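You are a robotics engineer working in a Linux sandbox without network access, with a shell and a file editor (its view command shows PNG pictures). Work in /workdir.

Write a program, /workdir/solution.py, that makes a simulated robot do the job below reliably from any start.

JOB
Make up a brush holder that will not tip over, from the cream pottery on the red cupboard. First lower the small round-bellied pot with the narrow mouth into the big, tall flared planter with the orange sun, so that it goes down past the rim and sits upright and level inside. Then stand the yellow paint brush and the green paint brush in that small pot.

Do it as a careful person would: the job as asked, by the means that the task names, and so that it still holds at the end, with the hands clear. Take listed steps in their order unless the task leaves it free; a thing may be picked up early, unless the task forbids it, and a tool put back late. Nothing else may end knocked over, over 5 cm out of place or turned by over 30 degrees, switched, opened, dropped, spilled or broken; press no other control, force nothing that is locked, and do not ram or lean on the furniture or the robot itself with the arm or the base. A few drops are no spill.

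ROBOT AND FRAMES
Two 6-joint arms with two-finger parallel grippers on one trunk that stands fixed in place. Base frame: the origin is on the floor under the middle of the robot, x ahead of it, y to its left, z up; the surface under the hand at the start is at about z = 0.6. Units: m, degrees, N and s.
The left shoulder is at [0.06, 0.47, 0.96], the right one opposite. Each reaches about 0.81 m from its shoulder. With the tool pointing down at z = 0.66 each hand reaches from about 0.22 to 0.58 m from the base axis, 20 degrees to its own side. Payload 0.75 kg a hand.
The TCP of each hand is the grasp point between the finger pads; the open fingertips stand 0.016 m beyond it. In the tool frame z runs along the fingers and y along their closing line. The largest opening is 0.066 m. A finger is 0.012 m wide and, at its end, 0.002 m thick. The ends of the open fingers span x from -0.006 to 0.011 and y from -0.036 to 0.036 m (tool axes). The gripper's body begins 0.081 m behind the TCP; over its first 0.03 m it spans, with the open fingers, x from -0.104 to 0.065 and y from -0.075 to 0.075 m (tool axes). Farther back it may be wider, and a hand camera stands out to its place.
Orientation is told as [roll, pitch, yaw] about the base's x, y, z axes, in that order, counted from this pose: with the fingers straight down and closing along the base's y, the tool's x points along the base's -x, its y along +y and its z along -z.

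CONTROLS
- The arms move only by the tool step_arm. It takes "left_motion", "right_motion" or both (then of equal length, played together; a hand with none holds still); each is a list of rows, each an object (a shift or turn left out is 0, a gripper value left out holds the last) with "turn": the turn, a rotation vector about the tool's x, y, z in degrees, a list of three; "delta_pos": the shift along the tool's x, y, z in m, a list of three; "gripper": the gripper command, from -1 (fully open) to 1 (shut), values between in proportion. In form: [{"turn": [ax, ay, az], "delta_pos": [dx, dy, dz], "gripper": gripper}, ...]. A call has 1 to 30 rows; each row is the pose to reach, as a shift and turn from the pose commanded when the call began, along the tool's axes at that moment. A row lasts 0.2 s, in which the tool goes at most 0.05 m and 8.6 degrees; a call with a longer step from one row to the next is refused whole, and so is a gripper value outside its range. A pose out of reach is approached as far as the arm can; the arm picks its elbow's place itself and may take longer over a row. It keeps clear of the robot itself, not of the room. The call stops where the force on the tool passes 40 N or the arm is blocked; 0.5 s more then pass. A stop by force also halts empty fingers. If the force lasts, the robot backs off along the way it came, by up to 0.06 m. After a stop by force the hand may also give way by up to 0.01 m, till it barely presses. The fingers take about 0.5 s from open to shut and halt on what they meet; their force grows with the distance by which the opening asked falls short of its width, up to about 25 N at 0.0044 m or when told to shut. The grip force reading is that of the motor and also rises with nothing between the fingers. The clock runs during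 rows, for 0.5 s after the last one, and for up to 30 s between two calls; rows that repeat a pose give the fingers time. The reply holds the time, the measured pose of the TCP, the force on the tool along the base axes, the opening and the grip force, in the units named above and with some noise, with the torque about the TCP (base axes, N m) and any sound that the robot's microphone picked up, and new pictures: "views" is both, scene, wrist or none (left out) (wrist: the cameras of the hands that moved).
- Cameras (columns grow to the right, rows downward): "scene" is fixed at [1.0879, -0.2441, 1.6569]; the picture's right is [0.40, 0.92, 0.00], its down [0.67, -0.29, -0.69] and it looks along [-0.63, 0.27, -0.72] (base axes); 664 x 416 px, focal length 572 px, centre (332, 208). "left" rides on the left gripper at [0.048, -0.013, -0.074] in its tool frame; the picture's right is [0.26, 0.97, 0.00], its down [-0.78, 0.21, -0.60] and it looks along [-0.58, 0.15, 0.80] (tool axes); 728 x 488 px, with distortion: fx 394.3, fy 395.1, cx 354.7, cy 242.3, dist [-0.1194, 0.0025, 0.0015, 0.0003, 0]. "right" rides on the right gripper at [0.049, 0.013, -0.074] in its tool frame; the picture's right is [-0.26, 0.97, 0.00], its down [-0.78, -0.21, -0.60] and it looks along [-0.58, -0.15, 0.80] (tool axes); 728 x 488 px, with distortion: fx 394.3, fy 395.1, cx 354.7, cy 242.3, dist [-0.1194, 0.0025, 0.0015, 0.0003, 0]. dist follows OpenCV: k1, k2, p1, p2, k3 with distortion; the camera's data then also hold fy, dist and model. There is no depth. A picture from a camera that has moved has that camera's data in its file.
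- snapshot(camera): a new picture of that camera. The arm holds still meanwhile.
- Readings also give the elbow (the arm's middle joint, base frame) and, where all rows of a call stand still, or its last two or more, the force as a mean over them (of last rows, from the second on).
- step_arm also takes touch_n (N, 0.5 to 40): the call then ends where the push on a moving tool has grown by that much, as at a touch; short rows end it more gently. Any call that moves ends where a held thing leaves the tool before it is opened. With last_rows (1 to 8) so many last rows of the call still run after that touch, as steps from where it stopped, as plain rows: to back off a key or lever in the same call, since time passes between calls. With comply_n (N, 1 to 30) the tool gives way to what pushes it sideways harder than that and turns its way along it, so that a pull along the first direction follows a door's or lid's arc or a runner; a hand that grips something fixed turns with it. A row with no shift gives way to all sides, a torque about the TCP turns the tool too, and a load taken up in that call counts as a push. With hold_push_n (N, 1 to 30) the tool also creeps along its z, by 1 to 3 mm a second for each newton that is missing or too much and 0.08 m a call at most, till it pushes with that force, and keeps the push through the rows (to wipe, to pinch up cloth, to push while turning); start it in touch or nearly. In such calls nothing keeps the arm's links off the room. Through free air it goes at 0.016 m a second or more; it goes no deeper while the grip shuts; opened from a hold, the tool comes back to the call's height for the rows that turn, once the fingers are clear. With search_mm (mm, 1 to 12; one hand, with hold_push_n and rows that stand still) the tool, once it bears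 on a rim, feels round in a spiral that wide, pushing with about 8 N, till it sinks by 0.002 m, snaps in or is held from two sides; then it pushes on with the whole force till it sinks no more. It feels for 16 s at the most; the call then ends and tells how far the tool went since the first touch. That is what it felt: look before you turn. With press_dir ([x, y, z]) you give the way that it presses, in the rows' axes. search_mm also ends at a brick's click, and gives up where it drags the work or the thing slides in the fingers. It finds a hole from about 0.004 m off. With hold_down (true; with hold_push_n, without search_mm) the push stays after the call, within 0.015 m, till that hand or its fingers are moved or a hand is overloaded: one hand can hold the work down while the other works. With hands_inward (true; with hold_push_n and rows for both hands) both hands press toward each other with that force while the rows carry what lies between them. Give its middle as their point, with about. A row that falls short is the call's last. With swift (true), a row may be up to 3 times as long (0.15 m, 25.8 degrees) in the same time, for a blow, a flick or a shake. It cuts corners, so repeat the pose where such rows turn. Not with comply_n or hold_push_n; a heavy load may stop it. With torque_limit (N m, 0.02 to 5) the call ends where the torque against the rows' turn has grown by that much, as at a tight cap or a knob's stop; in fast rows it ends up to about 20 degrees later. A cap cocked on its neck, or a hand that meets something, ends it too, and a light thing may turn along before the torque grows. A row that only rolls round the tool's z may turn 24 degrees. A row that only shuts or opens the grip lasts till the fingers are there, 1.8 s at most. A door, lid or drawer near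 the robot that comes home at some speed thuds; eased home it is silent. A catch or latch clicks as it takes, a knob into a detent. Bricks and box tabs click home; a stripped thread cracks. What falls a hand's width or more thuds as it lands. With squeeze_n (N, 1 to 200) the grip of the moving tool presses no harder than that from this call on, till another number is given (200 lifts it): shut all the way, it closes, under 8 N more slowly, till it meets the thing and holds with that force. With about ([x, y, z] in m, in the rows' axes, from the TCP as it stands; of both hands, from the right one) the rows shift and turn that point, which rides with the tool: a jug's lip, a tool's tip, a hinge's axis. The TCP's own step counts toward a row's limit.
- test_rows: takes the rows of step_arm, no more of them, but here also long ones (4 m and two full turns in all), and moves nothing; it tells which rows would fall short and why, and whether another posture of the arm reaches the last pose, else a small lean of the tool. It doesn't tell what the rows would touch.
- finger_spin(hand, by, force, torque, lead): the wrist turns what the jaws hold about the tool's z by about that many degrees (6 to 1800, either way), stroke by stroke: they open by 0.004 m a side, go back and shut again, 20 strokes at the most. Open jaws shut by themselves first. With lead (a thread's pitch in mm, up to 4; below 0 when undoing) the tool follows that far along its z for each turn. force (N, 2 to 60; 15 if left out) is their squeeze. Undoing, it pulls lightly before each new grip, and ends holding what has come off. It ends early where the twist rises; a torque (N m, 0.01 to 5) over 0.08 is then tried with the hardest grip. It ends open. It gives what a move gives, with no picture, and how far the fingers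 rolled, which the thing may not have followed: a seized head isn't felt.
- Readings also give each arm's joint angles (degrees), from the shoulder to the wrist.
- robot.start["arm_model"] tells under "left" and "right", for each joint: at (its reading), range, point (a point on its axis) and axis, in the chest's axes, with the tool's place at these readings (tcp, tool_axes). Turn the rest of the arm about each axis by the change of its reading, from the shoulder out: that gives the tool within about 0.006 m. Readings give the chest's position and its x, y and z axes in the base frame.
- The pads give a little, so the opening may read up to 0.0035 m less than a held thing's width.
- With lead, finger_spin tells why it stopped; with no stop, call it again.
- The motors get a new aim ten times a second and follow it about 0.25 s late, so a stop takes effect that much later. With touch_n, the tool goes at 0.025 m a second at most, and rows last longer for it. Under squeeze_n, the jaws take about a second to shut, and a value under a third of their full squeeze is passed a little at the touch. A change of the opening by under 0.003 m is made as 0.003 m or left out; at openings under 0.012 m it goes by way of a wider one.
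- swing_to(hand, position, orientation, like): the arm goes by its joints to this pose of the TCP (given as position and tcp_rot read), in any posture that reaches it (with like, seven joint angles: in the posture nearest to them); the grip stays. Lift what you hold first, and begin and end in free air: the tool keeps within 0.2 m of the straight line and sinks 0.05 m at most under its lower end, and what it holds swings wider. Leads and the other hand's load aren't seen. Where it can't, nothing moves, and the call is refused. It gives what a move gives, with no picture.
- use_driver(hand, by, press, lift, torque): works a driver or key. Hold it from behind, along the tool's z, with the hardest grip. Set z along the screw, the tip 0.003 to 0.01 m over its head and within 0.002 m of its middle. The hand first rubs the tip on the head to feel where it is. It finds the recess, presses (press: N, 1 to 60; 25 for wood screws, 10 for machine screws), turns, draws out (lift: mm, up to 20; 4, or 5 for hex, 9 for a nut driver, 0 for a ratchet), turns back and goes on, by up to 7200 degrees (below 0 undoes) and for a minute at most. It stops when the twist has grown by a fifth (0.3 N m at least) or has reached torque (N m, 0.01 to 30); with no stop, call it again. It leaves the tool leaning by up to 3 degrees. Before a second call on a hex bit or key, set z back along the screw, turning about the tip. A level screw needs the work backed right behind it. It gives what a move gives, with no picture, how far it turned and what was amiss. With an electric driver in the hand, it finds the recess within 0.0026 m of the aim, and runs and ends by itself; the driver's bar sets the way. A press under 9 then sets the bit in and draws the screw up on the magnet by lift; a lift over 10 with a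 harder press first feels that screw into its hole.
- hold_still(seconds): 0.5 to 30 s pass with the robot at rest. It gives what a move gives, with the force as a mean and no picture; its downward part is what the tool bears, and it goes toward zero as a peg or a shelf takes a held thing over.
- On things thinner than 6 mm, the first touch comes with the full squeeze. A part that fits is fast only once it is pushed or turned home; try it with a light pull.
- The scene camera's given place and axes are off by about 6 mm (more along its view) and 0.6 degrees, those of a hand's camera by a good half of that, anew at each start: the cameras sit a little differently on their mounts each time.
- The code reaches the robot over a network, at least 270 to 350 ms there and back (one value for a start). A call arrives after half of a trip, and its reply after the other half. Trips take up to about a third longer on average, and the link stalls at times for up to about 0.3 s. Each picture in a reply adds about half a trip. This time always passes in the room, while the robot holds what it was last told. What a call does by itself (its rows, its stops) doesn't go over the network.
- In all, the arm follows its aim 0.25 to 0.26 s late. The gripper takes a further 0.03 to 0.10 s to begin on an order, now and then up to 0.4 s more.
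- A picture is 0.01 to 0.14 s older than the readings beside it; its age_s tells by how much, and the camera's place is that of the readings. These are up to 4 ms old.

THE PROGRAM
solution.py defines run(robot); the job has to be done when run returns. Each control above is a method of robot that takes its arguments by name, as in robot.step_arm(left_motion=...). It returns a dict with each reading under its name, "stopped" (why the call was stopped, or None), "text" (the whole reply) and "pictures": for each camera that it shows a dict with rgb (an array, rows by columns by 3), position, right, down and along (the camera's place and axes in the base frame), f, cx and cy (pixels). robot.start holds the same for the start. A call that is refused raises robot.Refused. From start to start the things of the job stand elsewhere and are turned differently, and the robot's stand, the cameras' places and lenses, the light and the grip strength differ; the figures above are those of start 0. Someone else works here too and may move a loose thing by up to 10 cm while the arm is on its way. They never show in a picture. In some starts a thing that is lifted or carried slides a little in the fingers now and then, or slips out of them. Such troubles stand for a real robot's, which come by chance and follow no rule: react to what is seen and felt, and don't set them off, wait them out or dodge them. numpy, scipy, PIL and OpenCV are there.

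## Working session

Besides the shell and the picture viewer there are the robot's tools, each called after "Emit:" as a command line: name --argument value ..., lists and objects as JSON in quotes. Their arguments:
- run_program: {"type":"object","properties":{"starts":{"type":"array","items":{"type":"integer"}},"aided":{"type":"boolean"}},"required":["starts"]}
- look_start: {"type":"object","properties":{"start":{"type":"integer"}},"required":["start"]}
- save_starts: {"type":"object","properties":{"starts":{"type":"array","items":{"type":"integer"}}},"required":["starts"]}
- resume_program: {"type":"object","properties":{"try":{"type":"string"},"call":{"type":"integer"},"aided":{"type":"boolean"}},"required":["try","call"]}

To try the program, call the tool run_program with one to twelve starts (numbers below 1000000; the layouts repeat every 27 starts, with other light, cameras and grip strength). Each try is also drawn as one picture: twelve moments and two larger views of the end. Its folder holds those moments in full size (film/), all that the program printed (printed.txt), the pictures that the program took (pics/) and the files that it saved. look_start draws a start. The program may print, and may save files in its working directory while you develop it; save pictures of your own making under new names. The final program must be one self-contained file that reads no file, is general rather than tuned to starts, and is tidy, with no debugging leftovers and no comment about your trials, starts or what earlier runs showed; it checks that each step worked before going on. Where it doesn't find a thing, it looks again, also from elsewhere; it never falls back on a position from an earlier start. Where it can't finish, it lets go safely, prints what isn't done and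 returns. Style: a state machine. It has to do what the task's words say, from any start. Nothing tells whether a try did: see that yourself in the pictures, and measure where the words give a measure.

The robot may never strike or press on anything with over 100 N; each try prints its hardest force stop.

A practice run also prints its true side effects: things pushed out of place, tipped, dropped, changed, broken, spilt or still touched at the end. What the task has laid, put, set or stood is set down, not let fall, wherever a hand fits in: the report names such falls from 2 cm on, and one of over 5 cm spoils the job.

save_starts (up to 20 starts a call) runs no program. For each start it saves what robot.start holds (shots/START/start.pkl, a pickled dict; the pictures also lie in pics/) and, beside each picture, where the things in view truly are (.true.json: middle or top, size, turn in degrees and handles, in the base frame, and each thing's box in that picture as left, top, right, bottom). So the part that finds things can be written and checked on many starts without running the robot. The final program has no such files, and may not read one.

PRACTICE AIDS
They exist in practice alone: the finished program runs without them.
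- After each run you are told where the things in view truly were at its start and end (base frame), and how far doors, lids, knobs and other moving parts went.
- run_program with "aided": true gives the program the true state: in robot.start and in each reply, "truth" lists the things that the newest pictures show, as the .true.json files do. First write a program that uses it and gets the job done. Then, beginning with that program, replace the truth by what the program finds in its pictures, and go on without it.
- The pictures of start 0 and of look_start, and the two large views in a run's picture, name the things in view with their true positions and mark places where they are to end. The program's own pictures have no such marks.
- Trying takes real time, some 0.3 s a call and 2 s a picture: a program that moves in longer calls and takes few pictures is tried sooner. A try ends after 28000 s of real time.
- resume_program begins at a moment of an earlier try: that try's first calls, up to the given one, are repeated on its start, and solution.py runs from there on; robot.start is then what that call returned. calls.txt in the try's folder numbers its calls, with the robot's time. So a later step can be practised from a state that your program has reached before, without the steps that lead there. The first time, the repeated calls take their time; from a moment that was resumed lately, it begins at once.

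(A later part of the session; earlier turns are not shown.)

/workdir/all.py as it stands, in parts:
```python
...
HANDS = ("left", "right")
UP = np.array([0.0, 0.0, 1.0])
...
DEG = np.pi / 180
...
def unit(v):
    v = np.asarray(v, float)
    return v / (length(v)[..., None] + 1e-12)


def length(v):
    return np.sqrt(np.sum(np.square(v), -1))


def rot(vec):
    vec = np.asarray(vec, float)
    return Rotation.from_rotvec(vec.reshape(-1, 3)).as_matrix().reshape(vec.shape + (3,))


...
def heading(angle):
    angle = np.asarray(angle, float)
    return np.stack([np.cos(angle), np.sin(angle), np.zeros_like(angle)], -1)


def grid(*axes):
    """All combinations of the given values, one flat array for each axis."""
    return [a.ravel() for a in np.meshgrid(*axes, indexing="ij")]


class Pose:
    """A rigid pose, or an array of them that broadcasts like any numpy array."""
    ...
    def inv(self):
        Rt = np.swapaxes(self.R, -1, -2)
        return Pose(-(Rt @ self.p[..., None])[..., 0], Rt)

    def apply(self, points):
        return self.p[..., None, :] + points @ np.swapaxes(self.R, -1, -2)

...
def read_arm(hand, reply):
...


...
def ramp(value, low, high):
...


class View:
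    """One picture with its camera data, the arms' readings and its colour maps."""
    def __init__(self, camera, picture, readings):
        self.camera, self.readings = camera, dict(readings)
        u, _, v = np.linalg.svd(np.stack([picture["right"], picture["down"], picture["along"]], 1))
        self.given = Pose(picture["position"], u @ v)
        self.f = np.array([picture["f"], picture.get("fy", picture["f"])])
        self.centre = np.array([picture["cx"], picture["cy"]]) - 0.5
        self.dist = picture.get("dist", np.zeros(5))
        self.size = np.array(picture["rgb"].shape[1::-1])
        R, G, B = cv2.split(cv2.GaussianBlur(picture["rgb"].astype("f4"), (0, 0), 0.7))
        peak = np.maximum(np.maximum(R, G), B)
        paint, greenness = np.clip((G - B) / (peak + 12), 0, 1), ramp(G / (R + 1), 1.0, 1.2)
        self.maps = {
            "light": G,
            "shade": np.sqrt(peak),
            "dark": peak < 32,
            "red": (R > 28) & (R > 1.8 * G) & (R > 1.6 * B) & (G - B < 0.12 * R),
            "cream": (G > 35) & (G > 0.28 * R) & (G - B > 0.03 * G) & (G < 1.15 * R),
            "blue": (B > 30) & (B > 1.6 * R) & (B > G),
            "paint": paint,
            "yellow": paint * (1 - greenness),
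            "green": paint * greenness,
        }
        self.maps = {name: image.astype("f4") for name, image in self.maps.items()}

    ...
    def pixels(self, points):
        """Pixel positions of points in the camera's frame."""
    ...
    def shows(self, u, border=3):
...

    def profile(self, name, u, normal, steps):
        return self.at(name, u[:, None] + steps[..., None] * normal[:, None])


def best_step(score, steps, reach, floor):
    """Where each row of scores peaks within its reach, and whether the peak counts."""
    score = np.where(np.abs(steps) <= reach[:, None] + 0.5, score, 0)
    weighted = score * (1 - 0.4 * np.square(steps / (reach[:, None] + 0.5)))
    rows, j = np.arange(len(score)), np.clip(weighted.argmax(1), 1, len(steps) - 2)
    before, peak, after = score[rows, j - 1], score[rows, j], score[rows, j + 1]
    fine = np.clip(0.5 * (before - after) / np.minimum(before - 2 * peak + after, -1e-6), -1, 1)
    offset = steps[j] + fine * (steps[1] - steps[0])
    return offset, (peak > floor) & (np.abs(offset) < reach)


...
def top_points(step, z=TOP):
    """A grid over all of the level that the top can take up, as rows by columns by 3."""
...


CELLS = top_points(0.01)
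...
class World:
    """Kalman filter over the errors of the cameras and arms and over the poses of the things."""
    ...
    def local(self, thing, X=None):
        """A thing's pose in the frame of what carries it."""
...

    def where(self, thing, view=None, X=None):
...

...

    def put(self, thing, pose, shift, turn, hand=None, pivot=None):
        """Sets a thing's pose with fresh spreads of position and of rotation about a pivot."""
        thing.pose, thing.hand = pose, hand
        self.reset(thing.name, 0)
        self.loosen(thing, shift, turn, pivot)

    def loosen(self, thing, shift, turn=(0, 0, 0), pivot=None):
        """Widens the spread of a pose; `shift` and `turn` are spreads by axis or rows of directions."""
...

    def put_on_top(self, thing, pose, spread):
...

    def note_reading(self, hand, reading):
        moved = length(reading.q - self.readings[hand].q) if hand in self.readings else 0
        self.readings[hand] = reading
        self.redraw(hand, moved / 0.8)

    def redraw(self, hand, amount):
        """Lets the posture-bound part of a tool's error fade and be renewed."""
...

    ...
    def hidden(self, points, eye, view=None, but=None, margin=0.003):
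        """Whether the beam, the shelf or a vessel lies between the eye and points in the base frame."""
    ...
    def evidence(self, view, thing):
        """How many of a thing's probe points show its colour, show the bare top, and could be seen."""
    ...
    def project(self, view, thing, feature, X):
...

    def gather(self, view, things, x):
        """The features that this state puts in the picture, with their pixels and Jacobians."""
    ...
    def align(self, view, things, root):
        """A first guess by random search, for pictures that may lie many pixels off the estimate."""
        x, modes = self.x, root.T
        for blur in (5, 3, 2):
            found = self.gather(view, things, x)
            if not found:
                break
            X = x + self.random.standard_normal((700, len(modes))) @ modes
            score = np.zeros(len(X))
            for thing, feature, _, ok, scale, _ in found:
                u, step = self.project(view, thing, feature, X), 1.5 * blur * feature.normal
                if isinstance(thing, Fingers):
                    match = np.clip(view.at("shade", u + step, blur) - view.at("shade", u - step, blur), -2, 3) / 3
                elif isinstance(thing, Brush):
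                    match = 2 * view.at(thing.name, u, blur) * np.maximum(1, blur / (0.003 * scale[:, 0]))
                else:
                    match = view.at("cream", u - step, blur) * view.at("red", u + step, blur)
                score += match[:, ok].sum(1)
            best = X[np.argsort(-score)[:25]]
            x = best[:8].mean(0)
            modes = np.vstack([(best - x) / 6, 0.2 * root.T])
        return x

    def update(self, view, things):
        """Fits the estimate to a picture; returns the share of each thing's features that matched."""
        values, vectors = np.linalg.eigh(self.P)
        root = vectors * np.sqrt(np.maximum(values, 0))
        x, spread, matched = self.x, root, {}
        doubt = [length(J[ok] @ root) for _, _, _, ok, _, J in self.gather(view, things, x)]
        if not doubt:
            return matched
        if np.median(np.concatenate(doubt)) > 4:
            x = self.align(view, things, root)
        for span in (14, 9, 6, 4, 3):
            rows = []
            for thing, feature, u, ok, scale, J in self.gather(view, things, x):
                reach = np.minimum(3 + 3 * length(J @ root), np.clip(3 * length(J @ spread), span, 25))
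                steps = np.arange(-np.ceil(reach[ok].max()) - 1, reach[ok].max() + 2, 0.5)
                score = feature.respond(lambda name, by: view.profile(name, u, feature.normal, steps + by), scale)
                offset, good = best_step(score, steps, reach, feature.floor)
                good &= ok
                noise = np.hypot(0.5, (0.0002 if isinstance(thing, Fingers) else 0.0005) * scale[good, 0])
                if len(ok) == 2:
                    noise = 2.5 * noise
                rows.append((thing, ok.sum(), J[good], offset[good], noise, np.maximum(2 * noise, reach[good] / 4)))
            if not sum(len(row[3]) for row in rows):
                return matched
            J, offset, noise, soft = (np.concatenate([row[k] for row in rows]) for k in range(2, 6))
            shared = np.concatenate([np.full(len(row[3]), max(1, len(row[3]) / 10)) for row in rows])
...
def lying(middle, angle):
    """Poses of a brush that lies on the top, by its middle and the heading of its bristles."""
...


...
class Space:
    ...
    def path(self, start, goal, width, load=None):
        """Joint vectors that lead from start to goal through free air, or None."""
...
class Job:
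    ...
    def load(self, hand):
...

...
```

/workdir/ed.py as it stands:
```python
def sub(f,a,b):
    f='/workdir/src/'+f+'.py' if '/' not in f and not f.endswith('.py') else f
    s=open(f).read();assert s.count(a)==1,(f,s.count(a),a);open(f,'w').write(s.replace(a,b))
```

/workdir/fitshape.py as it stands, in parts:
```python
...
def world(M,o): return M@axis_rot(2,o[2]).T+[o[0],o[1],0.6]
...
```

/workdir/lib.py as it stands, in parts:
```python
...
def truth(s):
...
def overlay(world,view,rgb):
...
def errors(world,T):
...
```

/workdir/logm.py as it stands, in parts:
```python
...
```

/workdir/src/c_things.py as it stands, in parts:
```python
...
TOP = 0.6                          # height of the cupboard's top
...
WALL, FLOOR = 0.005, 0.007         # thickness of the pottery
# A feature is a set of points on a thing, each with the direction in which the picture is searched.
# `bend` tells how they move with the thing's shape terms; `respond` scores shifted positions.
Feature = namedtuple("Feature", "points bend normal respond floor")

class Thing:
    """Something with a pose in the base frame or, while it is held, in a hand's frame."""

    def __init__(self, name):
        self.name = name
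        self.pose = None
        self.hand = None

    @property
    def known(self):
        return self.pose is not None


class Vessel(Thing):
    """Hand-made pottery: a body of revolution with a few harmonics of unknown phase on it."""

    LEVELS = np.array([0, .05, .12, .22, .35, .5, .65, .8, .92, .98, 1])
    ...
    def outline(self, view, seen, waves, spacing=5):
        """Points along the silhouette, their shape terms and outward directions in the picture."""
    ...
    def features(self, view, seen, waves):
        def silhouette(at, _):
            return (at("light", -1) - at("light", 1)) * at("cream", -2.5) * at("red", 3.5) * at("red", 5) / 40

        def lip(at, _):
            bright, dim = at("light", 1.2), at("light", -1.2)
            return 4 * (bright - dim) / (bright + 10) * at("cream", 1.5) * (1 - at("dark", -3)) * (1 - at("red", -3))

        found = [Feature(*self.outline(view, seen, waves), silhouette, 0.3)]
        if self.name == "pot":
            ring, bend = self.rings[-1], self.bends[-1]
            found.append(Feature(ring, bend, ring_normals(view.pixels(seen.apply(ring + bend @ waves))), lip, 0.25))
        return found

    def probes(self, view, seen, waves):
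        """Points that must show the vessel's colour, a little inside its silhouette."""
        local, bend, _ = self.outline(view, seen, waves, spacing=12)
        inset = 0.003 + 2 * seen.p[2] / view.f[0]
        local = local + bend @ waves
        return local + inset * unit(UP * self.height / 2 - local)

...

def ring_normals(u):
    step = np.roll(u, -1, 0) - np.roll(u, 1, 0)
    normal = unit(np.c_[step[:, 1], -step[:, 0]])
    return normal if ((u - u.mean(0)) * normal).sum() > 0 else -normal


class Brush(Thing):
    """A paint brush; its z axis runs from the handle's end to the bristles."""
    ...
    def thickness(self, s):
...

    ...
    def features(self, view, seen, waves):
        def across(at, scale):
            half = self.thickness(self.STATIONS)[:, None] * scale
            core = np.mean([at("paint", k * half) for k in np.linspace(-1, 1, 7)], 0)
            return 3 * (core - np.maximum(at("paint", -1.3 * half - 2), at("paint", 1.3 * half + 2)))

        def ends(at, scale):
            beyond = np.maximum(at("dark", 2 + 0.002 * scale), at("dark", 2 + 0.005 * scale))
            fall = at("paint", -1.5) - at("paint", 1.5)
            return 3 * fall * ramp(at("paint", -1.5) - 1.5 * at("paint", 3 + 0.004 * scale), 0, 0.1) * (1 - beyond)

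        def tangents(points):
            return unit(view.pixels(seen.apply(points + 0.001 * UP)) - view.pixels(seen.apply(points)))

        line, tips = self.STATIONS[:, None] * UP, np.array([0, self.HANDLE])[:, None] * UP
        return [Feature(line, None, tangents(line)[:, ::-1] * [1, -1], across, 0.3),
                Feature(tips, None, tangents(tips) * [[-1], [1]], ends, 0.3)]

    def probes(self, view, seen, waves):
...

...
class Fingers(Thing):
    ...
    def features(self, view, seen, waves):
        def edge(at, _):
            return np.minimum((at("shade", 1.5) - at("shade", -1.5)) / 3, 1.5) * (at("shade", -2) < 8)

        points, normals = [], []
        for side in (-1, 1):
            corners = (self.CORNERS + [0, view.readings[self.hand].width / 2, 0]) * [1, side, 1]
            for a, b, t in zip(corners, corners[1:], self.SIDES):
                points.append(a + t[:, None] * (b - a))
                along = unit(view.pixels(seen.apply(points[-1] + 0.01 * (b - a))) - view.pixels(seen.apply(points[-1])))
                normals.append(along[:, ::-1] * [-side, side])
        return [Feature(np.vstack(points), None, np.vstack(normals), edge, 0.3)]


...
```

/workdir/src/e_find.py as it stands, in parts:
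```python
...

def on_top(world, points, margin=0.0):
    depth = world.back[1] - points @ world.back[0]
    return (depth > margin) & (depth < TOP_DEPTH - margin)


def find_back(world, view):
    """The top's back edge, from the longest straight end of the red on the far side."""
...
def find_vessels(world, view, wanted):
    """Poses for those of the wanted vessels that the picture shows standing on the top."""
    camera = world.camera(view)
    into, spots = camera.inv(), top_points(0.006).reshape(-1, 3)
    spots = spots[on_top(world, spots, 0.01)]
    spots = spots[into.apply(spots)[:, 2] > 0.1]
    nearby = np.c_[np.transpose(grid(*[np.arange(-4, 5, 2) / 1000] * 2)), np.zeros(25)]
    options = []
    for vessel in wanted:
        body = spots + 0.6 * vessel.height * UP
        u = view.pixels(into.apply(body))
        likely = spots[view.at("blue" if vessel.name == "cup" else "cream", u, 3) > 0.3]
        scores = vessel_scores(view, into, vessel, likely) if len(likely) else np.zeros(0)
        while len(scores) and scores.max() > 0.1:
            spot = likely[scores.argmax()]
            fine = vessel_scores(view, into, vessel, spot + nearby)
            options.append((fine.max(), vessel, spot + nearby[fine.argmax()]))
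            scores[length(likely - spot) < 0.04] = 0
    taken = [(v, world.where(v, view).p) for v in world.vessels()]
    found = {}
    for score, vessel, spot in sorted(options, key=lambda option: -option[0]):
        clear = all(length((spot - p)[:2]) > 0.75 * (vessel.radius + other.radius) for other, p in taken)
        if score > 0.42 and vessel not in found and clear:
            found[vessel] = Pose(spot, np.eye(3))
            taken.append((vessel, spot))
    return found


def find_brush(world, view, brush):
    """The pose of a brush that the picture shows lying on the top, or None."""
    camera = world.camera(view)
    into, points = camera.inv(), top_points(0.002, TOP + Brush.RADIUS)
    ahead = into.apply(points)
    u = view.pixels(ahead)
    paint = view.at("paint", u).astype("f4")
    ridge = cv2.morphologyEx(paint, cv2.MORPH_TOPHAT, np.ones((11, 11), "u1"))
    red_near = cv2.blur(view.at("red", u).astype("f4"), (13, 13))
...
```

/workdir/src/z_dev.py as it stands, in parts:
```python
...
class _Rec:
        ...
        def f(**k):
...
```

View /workdir/t.png

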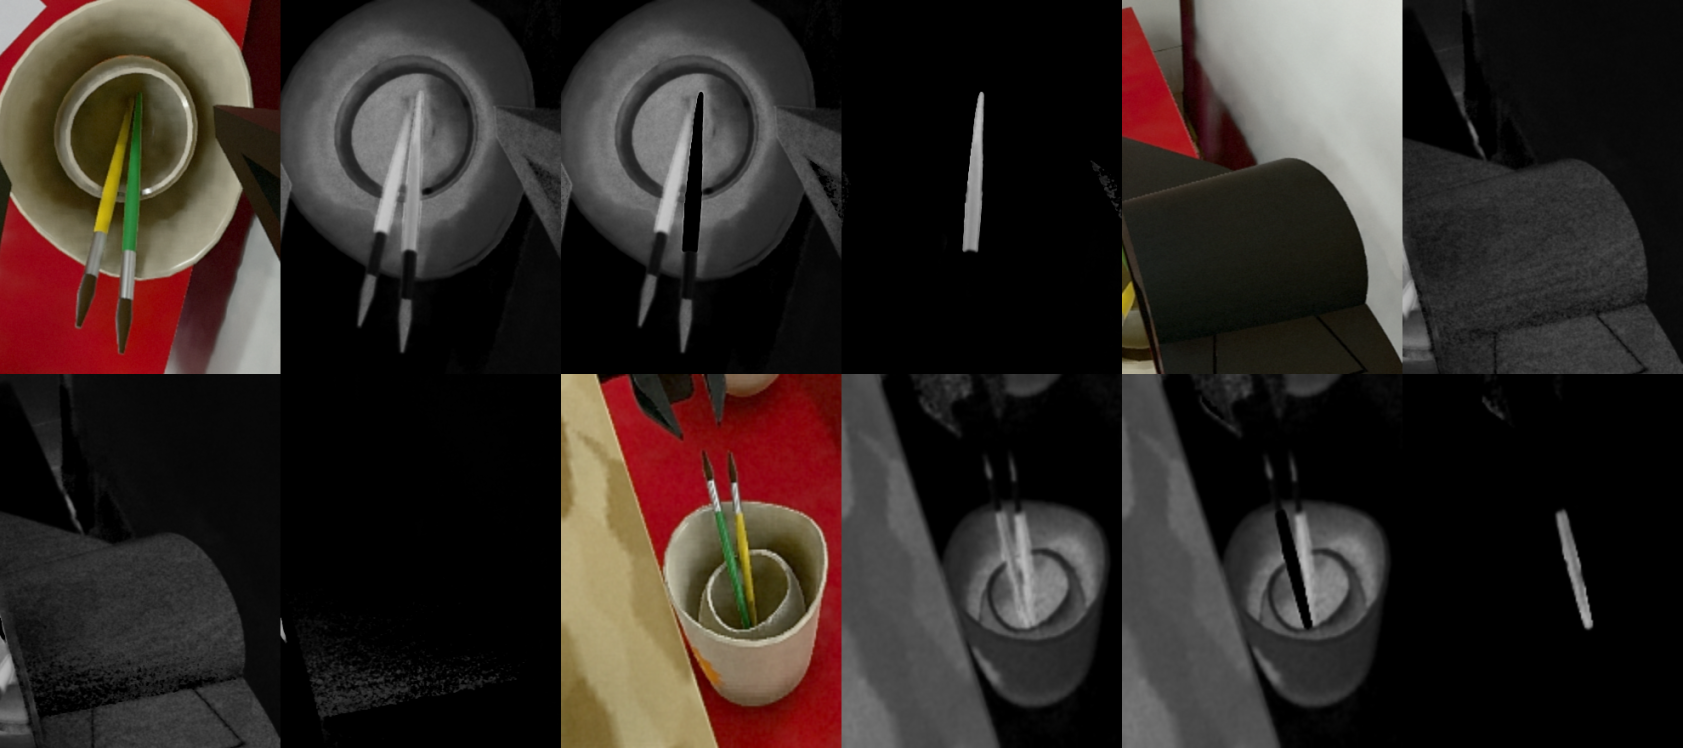

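```bash
cd /workdir && cp -r src old/src_v1 && cat > e1.py <<'E'
from ed import sub
# ---- view
sub('b_view','''        paint, greenness = np.clip((G - B) / (peak + 12), 0, 1), ramp(G / (R + 1), 1.0, 1.2)
''','''        paint, greenness = np.clip((G - B) / (peak + 12), 0, 1), ramp(G / (R + 1), 1.0, 1.2)
        vivid = paint / 2 + np.log1p(np.maximum(G - B, 0) / 8) / 6
''')
sub('b_view','''"yellow": paint * (1 - greenness),
            "green": paint * greenness,''','''"yellow": vivid * (1 - greenness),
            "green": vivid * greenness,''')
# ---- things
sub('c_things','''# `bend` tells how they move with the thing's shape terms; `respond` scores shifted positions.
Feature = namedtuple("Feature", "points bend normal respond floor")''','''# `bend` tells how they move with the thing's shape terms. `respond` scores positions shifted by so
# many pixels, and `rough` does the same in a blurred picture, in units of the blur.
Feature = namedtuple("Feature", "points bend normal respond rough")''')
sub('c_things','''        self.pose = None
        self.hand = None
''','''        self.pose = None
        self.hand = None               # the hand that holds it
        self.inside = None             # the vessel that it stands in
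''')
sub('c_things','''    @property
    def known(self):
        return self.pose is not None
''','''    @property
    def known(self):
        return self.pose is not None

    @property
    def on_top(self):
        return self.hand is None and self.inside is None
''')
a=open('src/c_things.py').read()
i=a.index('        def silhouette(at, _):');j=a.index('    def probes(self, view, seen, waves):\n        """Points')
a=a[:i]+'''        def silhouette(at, _):
            behind = at("red", 3.5) * at("red", 5) if self.hand is None else 1 - at("dark", 3.5)
            return (at("light", -1) - at("light", 1)) * at("cream", -2.5) * behind / 40

        def lip(at, _):
            bright, dim = at("light", 1.2), at("light", -1.2)
            return 5 * (bright - dim) / (bright + 10) * (1 - at("dark", -3)) * (1 - at("red", -3)) * (1 - at("red", 2))

        found = [Feature(*self.outline(view, seen, waves), silhouette, lambda at, _: at("cream", -1.5) * at("red", 1.5))]
        if self.name == "pot":
            ring, bend = self.rings[-1], self.bends[-1]
            found.append(Feature(ring, bend, ring_normals(view.pixels(seen.apply(ring + bend @ waves))), lip, rough_lip))
        return found[self.inside is not None:]

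'''+a[j:]
a=a.replace('''def ring_normals(u):''','''def rough_lip(at, _):
    """The mouth is darker and warmer in colour than the rim around it."""
    bright, dim = at("light", 1.2), at("light", -1.2)
    contrast = 2 * (bright - dim) / (bright + 10) + 4 * (at("paint", -1.2) - at("paint", 1.2))
    return np.clip(contrast, -1, 1.5) * at("cream", -1.5)


def ring_normals(u):''')
i=a.index('        def across(at, scale):');j=a.index('        def tangents(points):')
a=a[:i]+'''        tint = "paint" if self.on_top else self.name

        def across(at, scale):
            half = self.thickness(self.STATIONS)[:, None] * scale
            core = np.mean([at(tint, k * half) for k in np.linspace(-1, 1, 7)], 0)
            return 3 * (core - np.maximum(at(tint, -1.3 * half - 2), at(tint, 1.3 * half + 2)))

        def ends(at, scale):
            beyond = np.maximum(at("dark", 2 + 0.002 * scale), at("dark", 2 + 0.005 * scale))
            fall = at(tint, -1.5) - at(tint, 1.5)
            return 3 * fall * ramp(at(tint, -1.5) - 1.5 * at(tint, 3 + 0.004 * scale), 0, 0.1) * (1 - beyond)

        def rough_handle(at, scale):
            aside = 2 + 0.006 * scale
            return 2 * (at(self.name, 0) - (at(self.name, -aside) + at(self.name, aside)) / 2) / np.minimum(0.003 * scale, 1)

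        def rough_ends(at, _):
            return 6 * (at(self.name, -1.5) - at(self.name, 1.5))

'''+a[j:]
a=a.replace('across, 0.3)','across, rough_handle)').replace('ends, 0.3)','ends, rough_ends)')
a=a.replace('''        points, normals = [], []
        for side in (-1, 1):''','''        def rough(at, _):
            return np.clip(at("shade", 1.5) - at("shade", -1.5), -2, 3) / 3

        points, normals = [], []
        for side in (-1, 1):''').replace('edge, 0.3)','edge, rough)')
open('src/c_things.py','w').write(a)
# ---- world
sub('d_world','''                u, step = self.project(view, thing, feature, X), 1.5 * blur * feature.normal
                if isinstance(thing, Fingers):
                    match = np.clip(view.at("shade", u + step, blur) - view.at("shade", u - step, blur), -2, 3) / 3
                elif isinstance(thing, Brush):
                    match = 2 * view.at(thing.name, u, blur) * np.maximum(1, blur / (0.003 * scale[:, 0]))
                else:
                    match = view.at("cream", u - step, blur) * view.at("red", u + step, blur)
                score += match[:, ok].sum(1)
''','''                at = view.across(self.project(view, thing, feature, X), feature.normal, blur)
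                score += feature.rough(at, scale[:, 0] / blur)[:, ok].sum(1)
''')
sub('b_view','''    def profile(self, name, u, normal, steps):
        return self.at(name, u[:, None] + steps[..., None] * normal[:, None])


def best_step(score, steps, reach, floor):''','''    def across(self, u, normal, blur=0):
        """A lookup of the maps at so many pixels, or units of the blur, along the normals."""
        return lambda name, by: self.at(name, u + np.multiply(by, blur or 1)[..., None] * normal, blur)


def best_step(score, steps, reach):''')
sub('b_view','(peak > floor)','(peak > 0.3)')
sub('d_world','''                score = feature.respond(lambda name, by: view.profile(name, u, feature.normal, steps + by), scale)
                offset, good = best_step(score, steps, reach, feature.floor)
''','''                normal = feature.normal[:, None]
                score = feature.respond(view.across(u[:, None] + steps[:, None] * normal, normal), scale)
                offset, good = best_step(score, steps, reach)
''')
sub('d_world','''        doubt = [length(J[ok] @ root) for _, _, _, ok, _, J in self.gather(view, things, x)]
        if not doubt:
            return matched
        if np.median(np.concatenate(doubt)) > 4:
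''','''        doubt = [length(J[ok] @ root) for _, _, _, ok, _, J in self.gather(view, things, x)]
        if not doubt:
            return matched
        if np.percentile(np.concatenate(doubt), 70) > 4:
''')
sub('d_world','''    def put(self, thing, pose, shift, turn, hand=None, pivot=None):
        """Sets a thing's pose with fresh spreads of position and of rotation about a pivot."""
        thing.pose, thing.hand = pose, hand
''','''    def put(self, thing, pose, shift, turn, hand=None, inside=None, pivot=None):
        """Sets a thing's pose with fresh spreads of position and of rotation about a pivot."""
        thing.pose, thing.hand, thing.inside = pose, hand, inside
''')
sub('d_world','''    def note_reading(self, hand, reading):''','''    def put_inside(self, thing, pose, vessel):
        """Sets the pose of the pot in the planter, or of a brush in the pot."""
        if isinstance(thing, Vessel):
            self.put(thing, pose, [0.003] * 3, np.array([4, 4, 2]) * DEG, None, vessel, pose.p + 0.04 * pose.axis)
        else:
            self.put(thing, pose, [0.004, 0.004, 0.001], np.full(3, 3 * DEG), None, vessel, pose.p + 0.08 * pose.axis)

    def allow_slide(self, thing):
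        """Widens the spread of a held thing's pose by what it can slide and swivel between the pads."""
        if isinstance(thing, Vessel):
            self.loosen(thing, [0.0025, 0.0005, 0.0025], np.array([4, 5, 2]) * DEG, np.zeros(3))
        else:
            shifts = [0.005 * self.local(thing).axis, [0, 0.0003, 0], [0, 0, 0.001]]
            self.loosen(thing, shifts, np.array([0.5, 3, 0.5]) * DEG, np.zeros(3))

    def forget(self, thing):
        thing.pose = thing.hand = thing.inside = None

    def note_reading(self, hand, reading):''')
E
python3 e1.py && cat > src/e_find.py.new <<'E'
E
rm src/e_find.py.new; python3 - <<'E'
a=open('/workdir/src/e_find.py').read()
i=a.index('def find_brush(world')
a=a[:i].replace('def on_top(world','def within_top(world').replace('on_top(world, spots','within_top(world, spots')+'''def find_nested(world, view):
    """The pose of the pot if the picture shows its mouth inside the planter, or None."""
    pot, planter, camera = world.things["pot"], world.things["planter"], world.camera(view)
    into, random, middle = camera.inv(), world.random, 0.042
    centre = world.where(planter).p + (FLOOR + middle) * UP
    if not view.shows(view.pixels(into.apply(centre[None] + 0.04 * UP)), 20)[0] or into.apply(centre[None])[0, 2] < 0.1:
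        return None
    scale = view.f[0] / length(centre - camera.p)
    spread = np.r_[0.004, 0.004, 0.002, 0.3, 0.3, 0]
    guesses = random.standard_normal((3000, 6)) * spread * random.uniform(0.1, 1.5, (3000, 1))
    for blur in np.round(np.maximum(scale * np.array([0.002, 0.0015, 0.001]), 1)):
        poses = Pose(centre + guesses[:, :3], rot(guesses[:, 3:])) @ Pose(-middle * UP, np.eye(3))
        ring = poses.apply(pot.rings[-1, ::2])
        u = view.pixels(into.apply(ring))
        score = rough_lip(view.across(u, unit(u - u.mean(1, keepdims=True)), blur), None)
        order = np.argsort(-score.sum(1))[:60]
        plain = ~world.hidden(ring[order].reshape(-1, 3), camera.p, view, but=pot).reshape(len(order), -1)
        score = (np.minimum(score[order], 0.6) * plain).mean(1) - 0.1 * length(guesses[order, 3:])
        best = poses[order[score.argmax()]]
        guesses = np.repeat(guesses[order[np.argsort(-score)[:10]]], 80, 0)
        guesses += random.standard_normal(guesses.shape) * spread * np.r_[[0.25] * 3, [0.12] * 3]
    return best if score.max() > 0.36 else None


def find_lying(world, view, brush):
    """The pose of a brush that the picture shows lying on the top, or None."""
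    camera = world.camera(view)
    into, points = camera.inv(), top_points(0.002, TOP + Brush.RADIUS)
    ahead = into.apply(points)
    u = view.pixels(ahead)
    paint = view.at("paint", u).astype("f4")
    ridge = cv2.morphologyEx(paint, cv2.MORPH_TOPHAT, np.ones((11, 11), "u1"))
    ground = cv2.blur(view.at("ground", u).astype("f4"), (13, 13))
    mask = (ridge > 0.2) & (paint > 0.3) & (ground > 0.2) & (ahead[..., 2] > 0.03) & within_top(world, points, -0.03)
    count, labels = cv2.connectedComponents(cv2.dilate(mask.astype("u1"), np.ones((3, 3), "u1")))
    s = np.arange(-0.02, 0.2, 0.004)
    handle, head = (s > 0.002) & (s < Brush.HANDLE - 0.002), (s > Brush.HANDLE + 0.002) & (s < Brush.LENGTH - 0.008)
    outside = (s < -0.002) | (s > Brush.LENGTH + 0.002)
    best = 14, None
    for label in range(1, count):
        member = mask & (labels == label)
        part = points[member]
        if len(part) < 12 or (np.mean(view.at("green", u[member]) > 0.25) > 0.1) != (brush.name == "green"):
            continue
        if np.percentile(view.at("vivid", u[member]), 80) < 0.55:
            continue
        centre = part.mean(0)
        line = np.linalg.svd(part - centre, full_matrices=False)[2][0]
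        for way in (line, -line):
            starts = centre - np.arange(0, Brush.HANDLE, 0.002)[:, None] * way
            trace = starts[:, None] + s[:, None] * way
            on, left, right = (view.pixels(into.apply(trace + k * np.cross(UP, way))) for k in (0, 0.012, -0.012))
            plain = ~world.hidden(trace.reshape(-1, 3), camera.p, view).reshape(trace.shape[:2]) & view.shows(on)
            colour = ramp(view.at("paint", on) - np.maximum(view.at("paint", left), view.at("paint", right)), 0.1, 0.3)
            red = view.at("red", on) * (1 - colour)
            flanked = np.minimum(view.at("red", left), view.at("red", right))
            score = handle * (colour - red) + head * (0.6 * flanked * (1 - red) - 0.3 * red - 1.5 * colour) \\
                + outside * (0.3 * red - colour)
            score = (score * plain).sum(1)
            if score.max() > best[0]:
                best = score.max(), lying(starts[score.argmax()] + way * Brush.LENGTH / 2, np.arctan2(way[1], way[0]))
    return best[1]


def standing_scores(world, view, brush, poses, hidden_too=False):
    """How well the picture shows a brush's handle in each of these poses, from 0 to 1."""
    camera, s = world.camera(view), np.r_[np.linspace(0.006, 0.124, 20), 0.136, 0.143, 0.15]
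    points = poses.apply(s[:, None] * UP)
    ahead = camera.inv().apply(points)
    u = view.pixels(ahead)
    normal = unit(u[:, -1:] - u[:, :1])[..., ::-1] * [1, -1]
    at, aside = view.across(u, normal), 2 + 1.7 * brush.thickness(s) * view.f[0] / np.maximum(ahead[..., 2], 0.03)
    core = at(brush.name, 0)
    score = ramp(core - np.maximum(at(brush.name, aside), at(brush.name, -aside)), 0.02, 0.15) * ramp(core, 0.4, 0.6)
    if not hidden_too:
        score *= ~world.hidden(points.reshape(-1, 3), camera.p, view, margin=0).reshape(score.shape)
    spread_out = np.minimum(length(u[:, -1] - u[:, 0]) / (5 * aside.mean(1)), 1)
    return spread_out * (score[:, :20].sum(1) - 2 * score[:, 20:].sum(1)) / 20


def find_standing(world, view, brush):
    """The pose of a brush that the picture shows with its foot in the pot and leaning on its rim, or None."""
    pot = world.things["pot"]
    x, y, toward = grid(*[np.arange(-0.028, 0.03, 0.004)] * 2, np.arange(0, 360, 4) * DEG)
    foot = np.c_[x, y, np.full_like(x, FLOOR + 0.001)]
    axis = unit((pot.mouth - Brush.RADIUS) * heading(toward) + pot.height * UP - foot)
    poses = (world.where(pot) @ Pose(foot, rot(np.cross(UP, axis))))[np.hypot(x, y) < 0.03]
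    poses = poses[np.argsort(-standing_scores(world, view, brush, poses, hidden_too=True))[:300]]
    scores = standing_scores(world, view, brush, poses)
    return poses[scores.argmax()] if scores.max() > 0.6 else None


def has_gone(world, view, thing):
    """Whether the picture shows the bare top where the thing should be."""
    colour, bare, _ = world.evidence(view, thing)
    return bare > 0.12 and bare > 0.2 * colour


def observe(world, view):
    """Takes in a picture: refines what is known, drops what has gone and finds what is missing."""
    things, pot, planter = world.things.values(), world.things["pot"], world.things["planter"]
    if view.camera != "scene":
        world.redraw(view.camera, 0.1)
        if view.readings[view.camera].width > 0.02:
            world.update(view, [world.fingers[view.camera]])
    elif world.back is None:
        world.back = find_back(world, view)
    before, fresh = (world.x.copy(), world.P.copy()), {}

    def fit():
        world.x, world.P = before[0].copy(), before[1].copy()
        for thing, (pose, vessel) in fresh.items():
            if vessel:
                world.put_inside(thing, pose, vessel)
            else:
                world.put_on_top(thing, pose, 0.01)
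        return world.update(view, [t for t in things if t.known])

    def adopt(poses, vessel=None):
        poses = {thing: (pose, vessel) for thing, pose in poses.items() if pose is not None}
        fresh.update(poses)
        return fit() if poses else matched

    matched = fit()
    gone = [t for t in things if t.known and t.on_top and has_gone(world, view, t)]
    if gone:
        for thing in things:
            if thing in gone or thing.inside and planter in gone:
                world.forget(thing)
        world.bare[:] = False
        matched = fit()
    if world.back is not None:
        matched = adopt(find_vessels(world, view, [t for t in things if isinstance(t, Vessel) and not t.known]))
        if planter.known and not pot.known:
            matched = adopt({pot: find_nested(world, view)}, planter)
        brushes = [t for t in things if isinstance(t, Brush)]
        if pot.inside:
            matched = adopt({t: find_standing(world, view, t) for t in brushes if not t.known}, pot)
        matched = adopt({t: find_lying(world, view, t) for t in brushes if not t.known})
    ahead = world.camera(view).inv().apply(CELLS)
    if view.camera == "scene" or sum(m[0] for m in matched.values()) > 40:
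        world.bare |= (view.at("red", view.pixels(ahead), 2) > 0.95) & (ahead[..., 2] > 0.05)
    return matched
'''
open('/workdir/src/e_find.py','w').write(a)
import sys;sys.path.insert(0,'/workdir')
from ed import sub
sub('b_view','''        self.maps = {
''','''        red = (R > 28) & (R > 1.8 * G) & (R > 1.6 * B) & (G - B < 0.12 * R)
        self.maps = {
''')
sub('b_view','''"red": (R > 28) & (R > 1.8 * G) & (R > 1.6 * B) & (G - B < 0.12 * R),
''','''"red": red,
            "ground": red | (G > 70) & (paint < 0.08),
''')
sub('b_view','''            "paint": paint,
''','''            "paint": paint,
            "vivid": vivid,
''')
sub('g_plan','on_top(world, spots','within_top(world, spots')
E
cat t_scene.py
```

```text
from lib import *
ims=[]
for s in (range(40) if len(sys.argv)<2 else map(int,sys.argv[1].split(','))):
    d=pickle.load(open(f'shots/{s}/start.pkl','rb'));T=truth(s);w=World();t0=time.time()
    for h in HANDS:w.note_reading(h,read_arm(h,d))
    v=View('scene',d['pictures']['scene'],w.readings);observe(w,v)
    b=w.back
    be=None if b is None or 'back' not in T else (round(float(np.degrees(np.arctan2(b[0][1],b[0][0])-np.arctan2(T['back'][0][1],T['back'][0][0])))),round(1e3*float((b[1]-b[0]@T['green'][0])-(T['back'][1]-T['back'][0]@T['green'][0]))))
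    print(s,be,*[f'{k}{e}'.replace(' ','') for k,e in errors(w,T).items()],[n for n,t in w.things.items() if t.known and n not in T] or '','%.1fs'%(time.time()-t0))
    ims.append(overlay(w,v,d['pictures']['scene']['rgb']))
montage(ims[:9],3,'t.png')
```

```bash
cd /workdir && cat > t_scene.py <<'E'
from lib import *
worst=[]
for s in (range(40) if len(sys.argv)<2 else map(int,sys.argv[1].split(','))):
    d=pickle.load(open(f'shots/{s}/start.pkl','rb'));T=truth(s);w=World();t0=time.time()
    for h in HANDS:w.note_reading(h,read_arm(h,d))
    o=[]
    for c in ('scene',)+HANDS:
        v=View(c,d['pictures'][c],w.readings);observe(w,v);e=errors(w,T)
        bad={k:x for k,x in e.items() if (x is None and k not in('bowl','cup')) or (x is not None and (np.hypot(*x[:2])>22 or (len(x)>2 and abs(x[2])>8)))}
        bad.update({n:'inside' for n,t in w.things.items() if t.inside})
        if bad:o.append((c,bad))
    if o:print(s,o,flush=True)
print('done')
E
time python3 t_scene.py
```

```text
8 [('left', {'green': None})]
10 [('right', {'pot': None})]
16 [('right', {'pot': None})]
17 [('right', {'pot': None, 'green': None})]
24 [('scene', {'green': [12, 30, 0]}), ('left', {'green': [14, 32, -1]}), ('right', {'green': [14, 32, 0]})]
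26 [('scene', {'pot': [1, 22], 'planter': [2, 23], 'yellow': [1, 24, -1]})]
31 [('right', {'pot': None})]
32 [('scene', {'bowl': [-14, -18], 'cup': [-17, -23], 'green': [-14, -17, 0]}), ('left', {'cup': [-16, -17]})]
33 [('left', {'green': [-34, 36, 180]})]
37 [('scene', {'green': None})]
38 [('right', {'pot': None})]
done
real	1m38.792s
user	2m45.810s
sys	0m2.840s
```

```bash
cd /workdir && cat > t2.py <<'E'
from lib import *
import lib
ims=[]
for s,cam in [(int(a[:-1]),{'l':'left','r':'right','s':'scene'}[a[-1]]) for a in sys.argv[1].split(',')]:
    d=pickle.load(open(f'shots/{s}/start.pkl','rb'));T=truth(s);w=World()
    for h in HANDS:w.note_reading(h,read_arm(h,d))
    for c in ('scene',)+HANDS:
        v=View(c,d['pictures'][c],w.readings)
        if c==cam and c!='scene':
            w.update(v,[w.fingers[c]]);m=w.update(v,[t for t in w.things.values() if t.known]);print(s,m,{t.name:np.round(w.evidence(v,t),2) for t in w.things.values() if t.known})
            break
        observe(w,v)
        if c==cam:break
    ims.append(overlay(w,v,d['pictures'][cam]['rgb']))
montage(ims,3,'t.png',.8)
E
python3 t2.py 8l,10r,16r,17r,31r,33l,38r,37s,24s | sed 's/array//g'
```

```text
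8 {'pot': ([123, 131]), 'planter': ([57, 98]), 'bowl': ([29, 30]), 'green': ([ 5, 16])} {'pot': ([1., 0., 1.]), 'planter': ([1., 0., 1.]), 'bowl': ([0.23, 0.  , 0.23]), 'yellow': ([0., 0., 0.]), 'green': ([0.24, 0.25, 0.34])}
10 {'pot': ([ 72, 107]), 'planter': ([22, 34]), 'bowl': ([60, 62]), 'cup': ([42, 42]), 'yellow': ([18, 18]), 'green': ([ 5, 18])} {'pot': ([0.74, 0.17, 0.83]), 'planter': ([0.24, 0.  , 0.24]), 'bowl': ([1., 0., 1.]), 'cup': ([0.71, 0.  , 1.  ]), 'yellow': ([0.83, 0.  , 1.  ]), 'green': ([0.28, 0.  , 0.43])}
16 {'pot': ([ 33, 112]), 'planter': ([72, 88]), 'bowl': ([64, 66]), 'yellow': ([17, 17]), 'green': ([ 0, 18])} {'pot': ([0.38, 0.31, 0.76]), 'planter': ([0.77, 0.  , 0.77]), 'bowl': ([1., 0., 1.]), 'yellow': ([0.76, 0.  , 0.76]), 'green': ([0.  , 0.09, 0.03])}
17 {'pot': ([ 77, 113]), 'planter': ([37, 55]), 'bowl': ([63, 68]), 'yellow': ([15, 15]), 'green': ([ 0, 18])} {'pot': ([0.74, 0.19, 0.96]), 'planter': ([0.42, 0.  , 0.42]), 'bowl': ([0.98, 0.  , 1.  ]), 'yellow': ([0.67, 0.  , 0.67]), 'green': ([0.02, 0.48, 0.43])}
31 {'pot': ([ 36, 116]), 'planter': ([24, 53]), 'bowl': ([66, 66]), 'yellow': ([18, 18]), 'green': ([ 0, 10])} {'pot': ([0.42, 0.18, 0.43]), 'planter': ([0.37, 0.  , 0.37]), 'bowl': ([1., 0., 1.]), 'yellow': ([0.81, 0.  , 0.95]), 'green': ([0., 0., 0.])}
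33 {'pot': ([125, 125]), 'planter': ([80, 94]), 'bowl': ([40, 70]), 'green': ([14, 18])} {'pot': ([1., 0., 1.]), 'planter': ([0.8, 0. , 0.8]), 'bowl': ([0.49, 0.04, 0.49]), 'yellow': ([0., 0., 0.]), 'green': ([0.67, 0.29, 0.76])}
38 {'pot': ([ 65, 119]), 'planter': ([31, 31]), 'bowl': ([73, 73]), 'yellow': ([18, 18]), 'green': ([15, 15])} {'pot': ([0.59, 0.14, 0.69]), 'planter': ([0.22, 0.  , 0.22]), 'bowl': ([1., 0., 1.]), 'yellow': ([0.84, 0.  , 1.  ]), 'green': ([0.71, 0.  , 0.86])}
```

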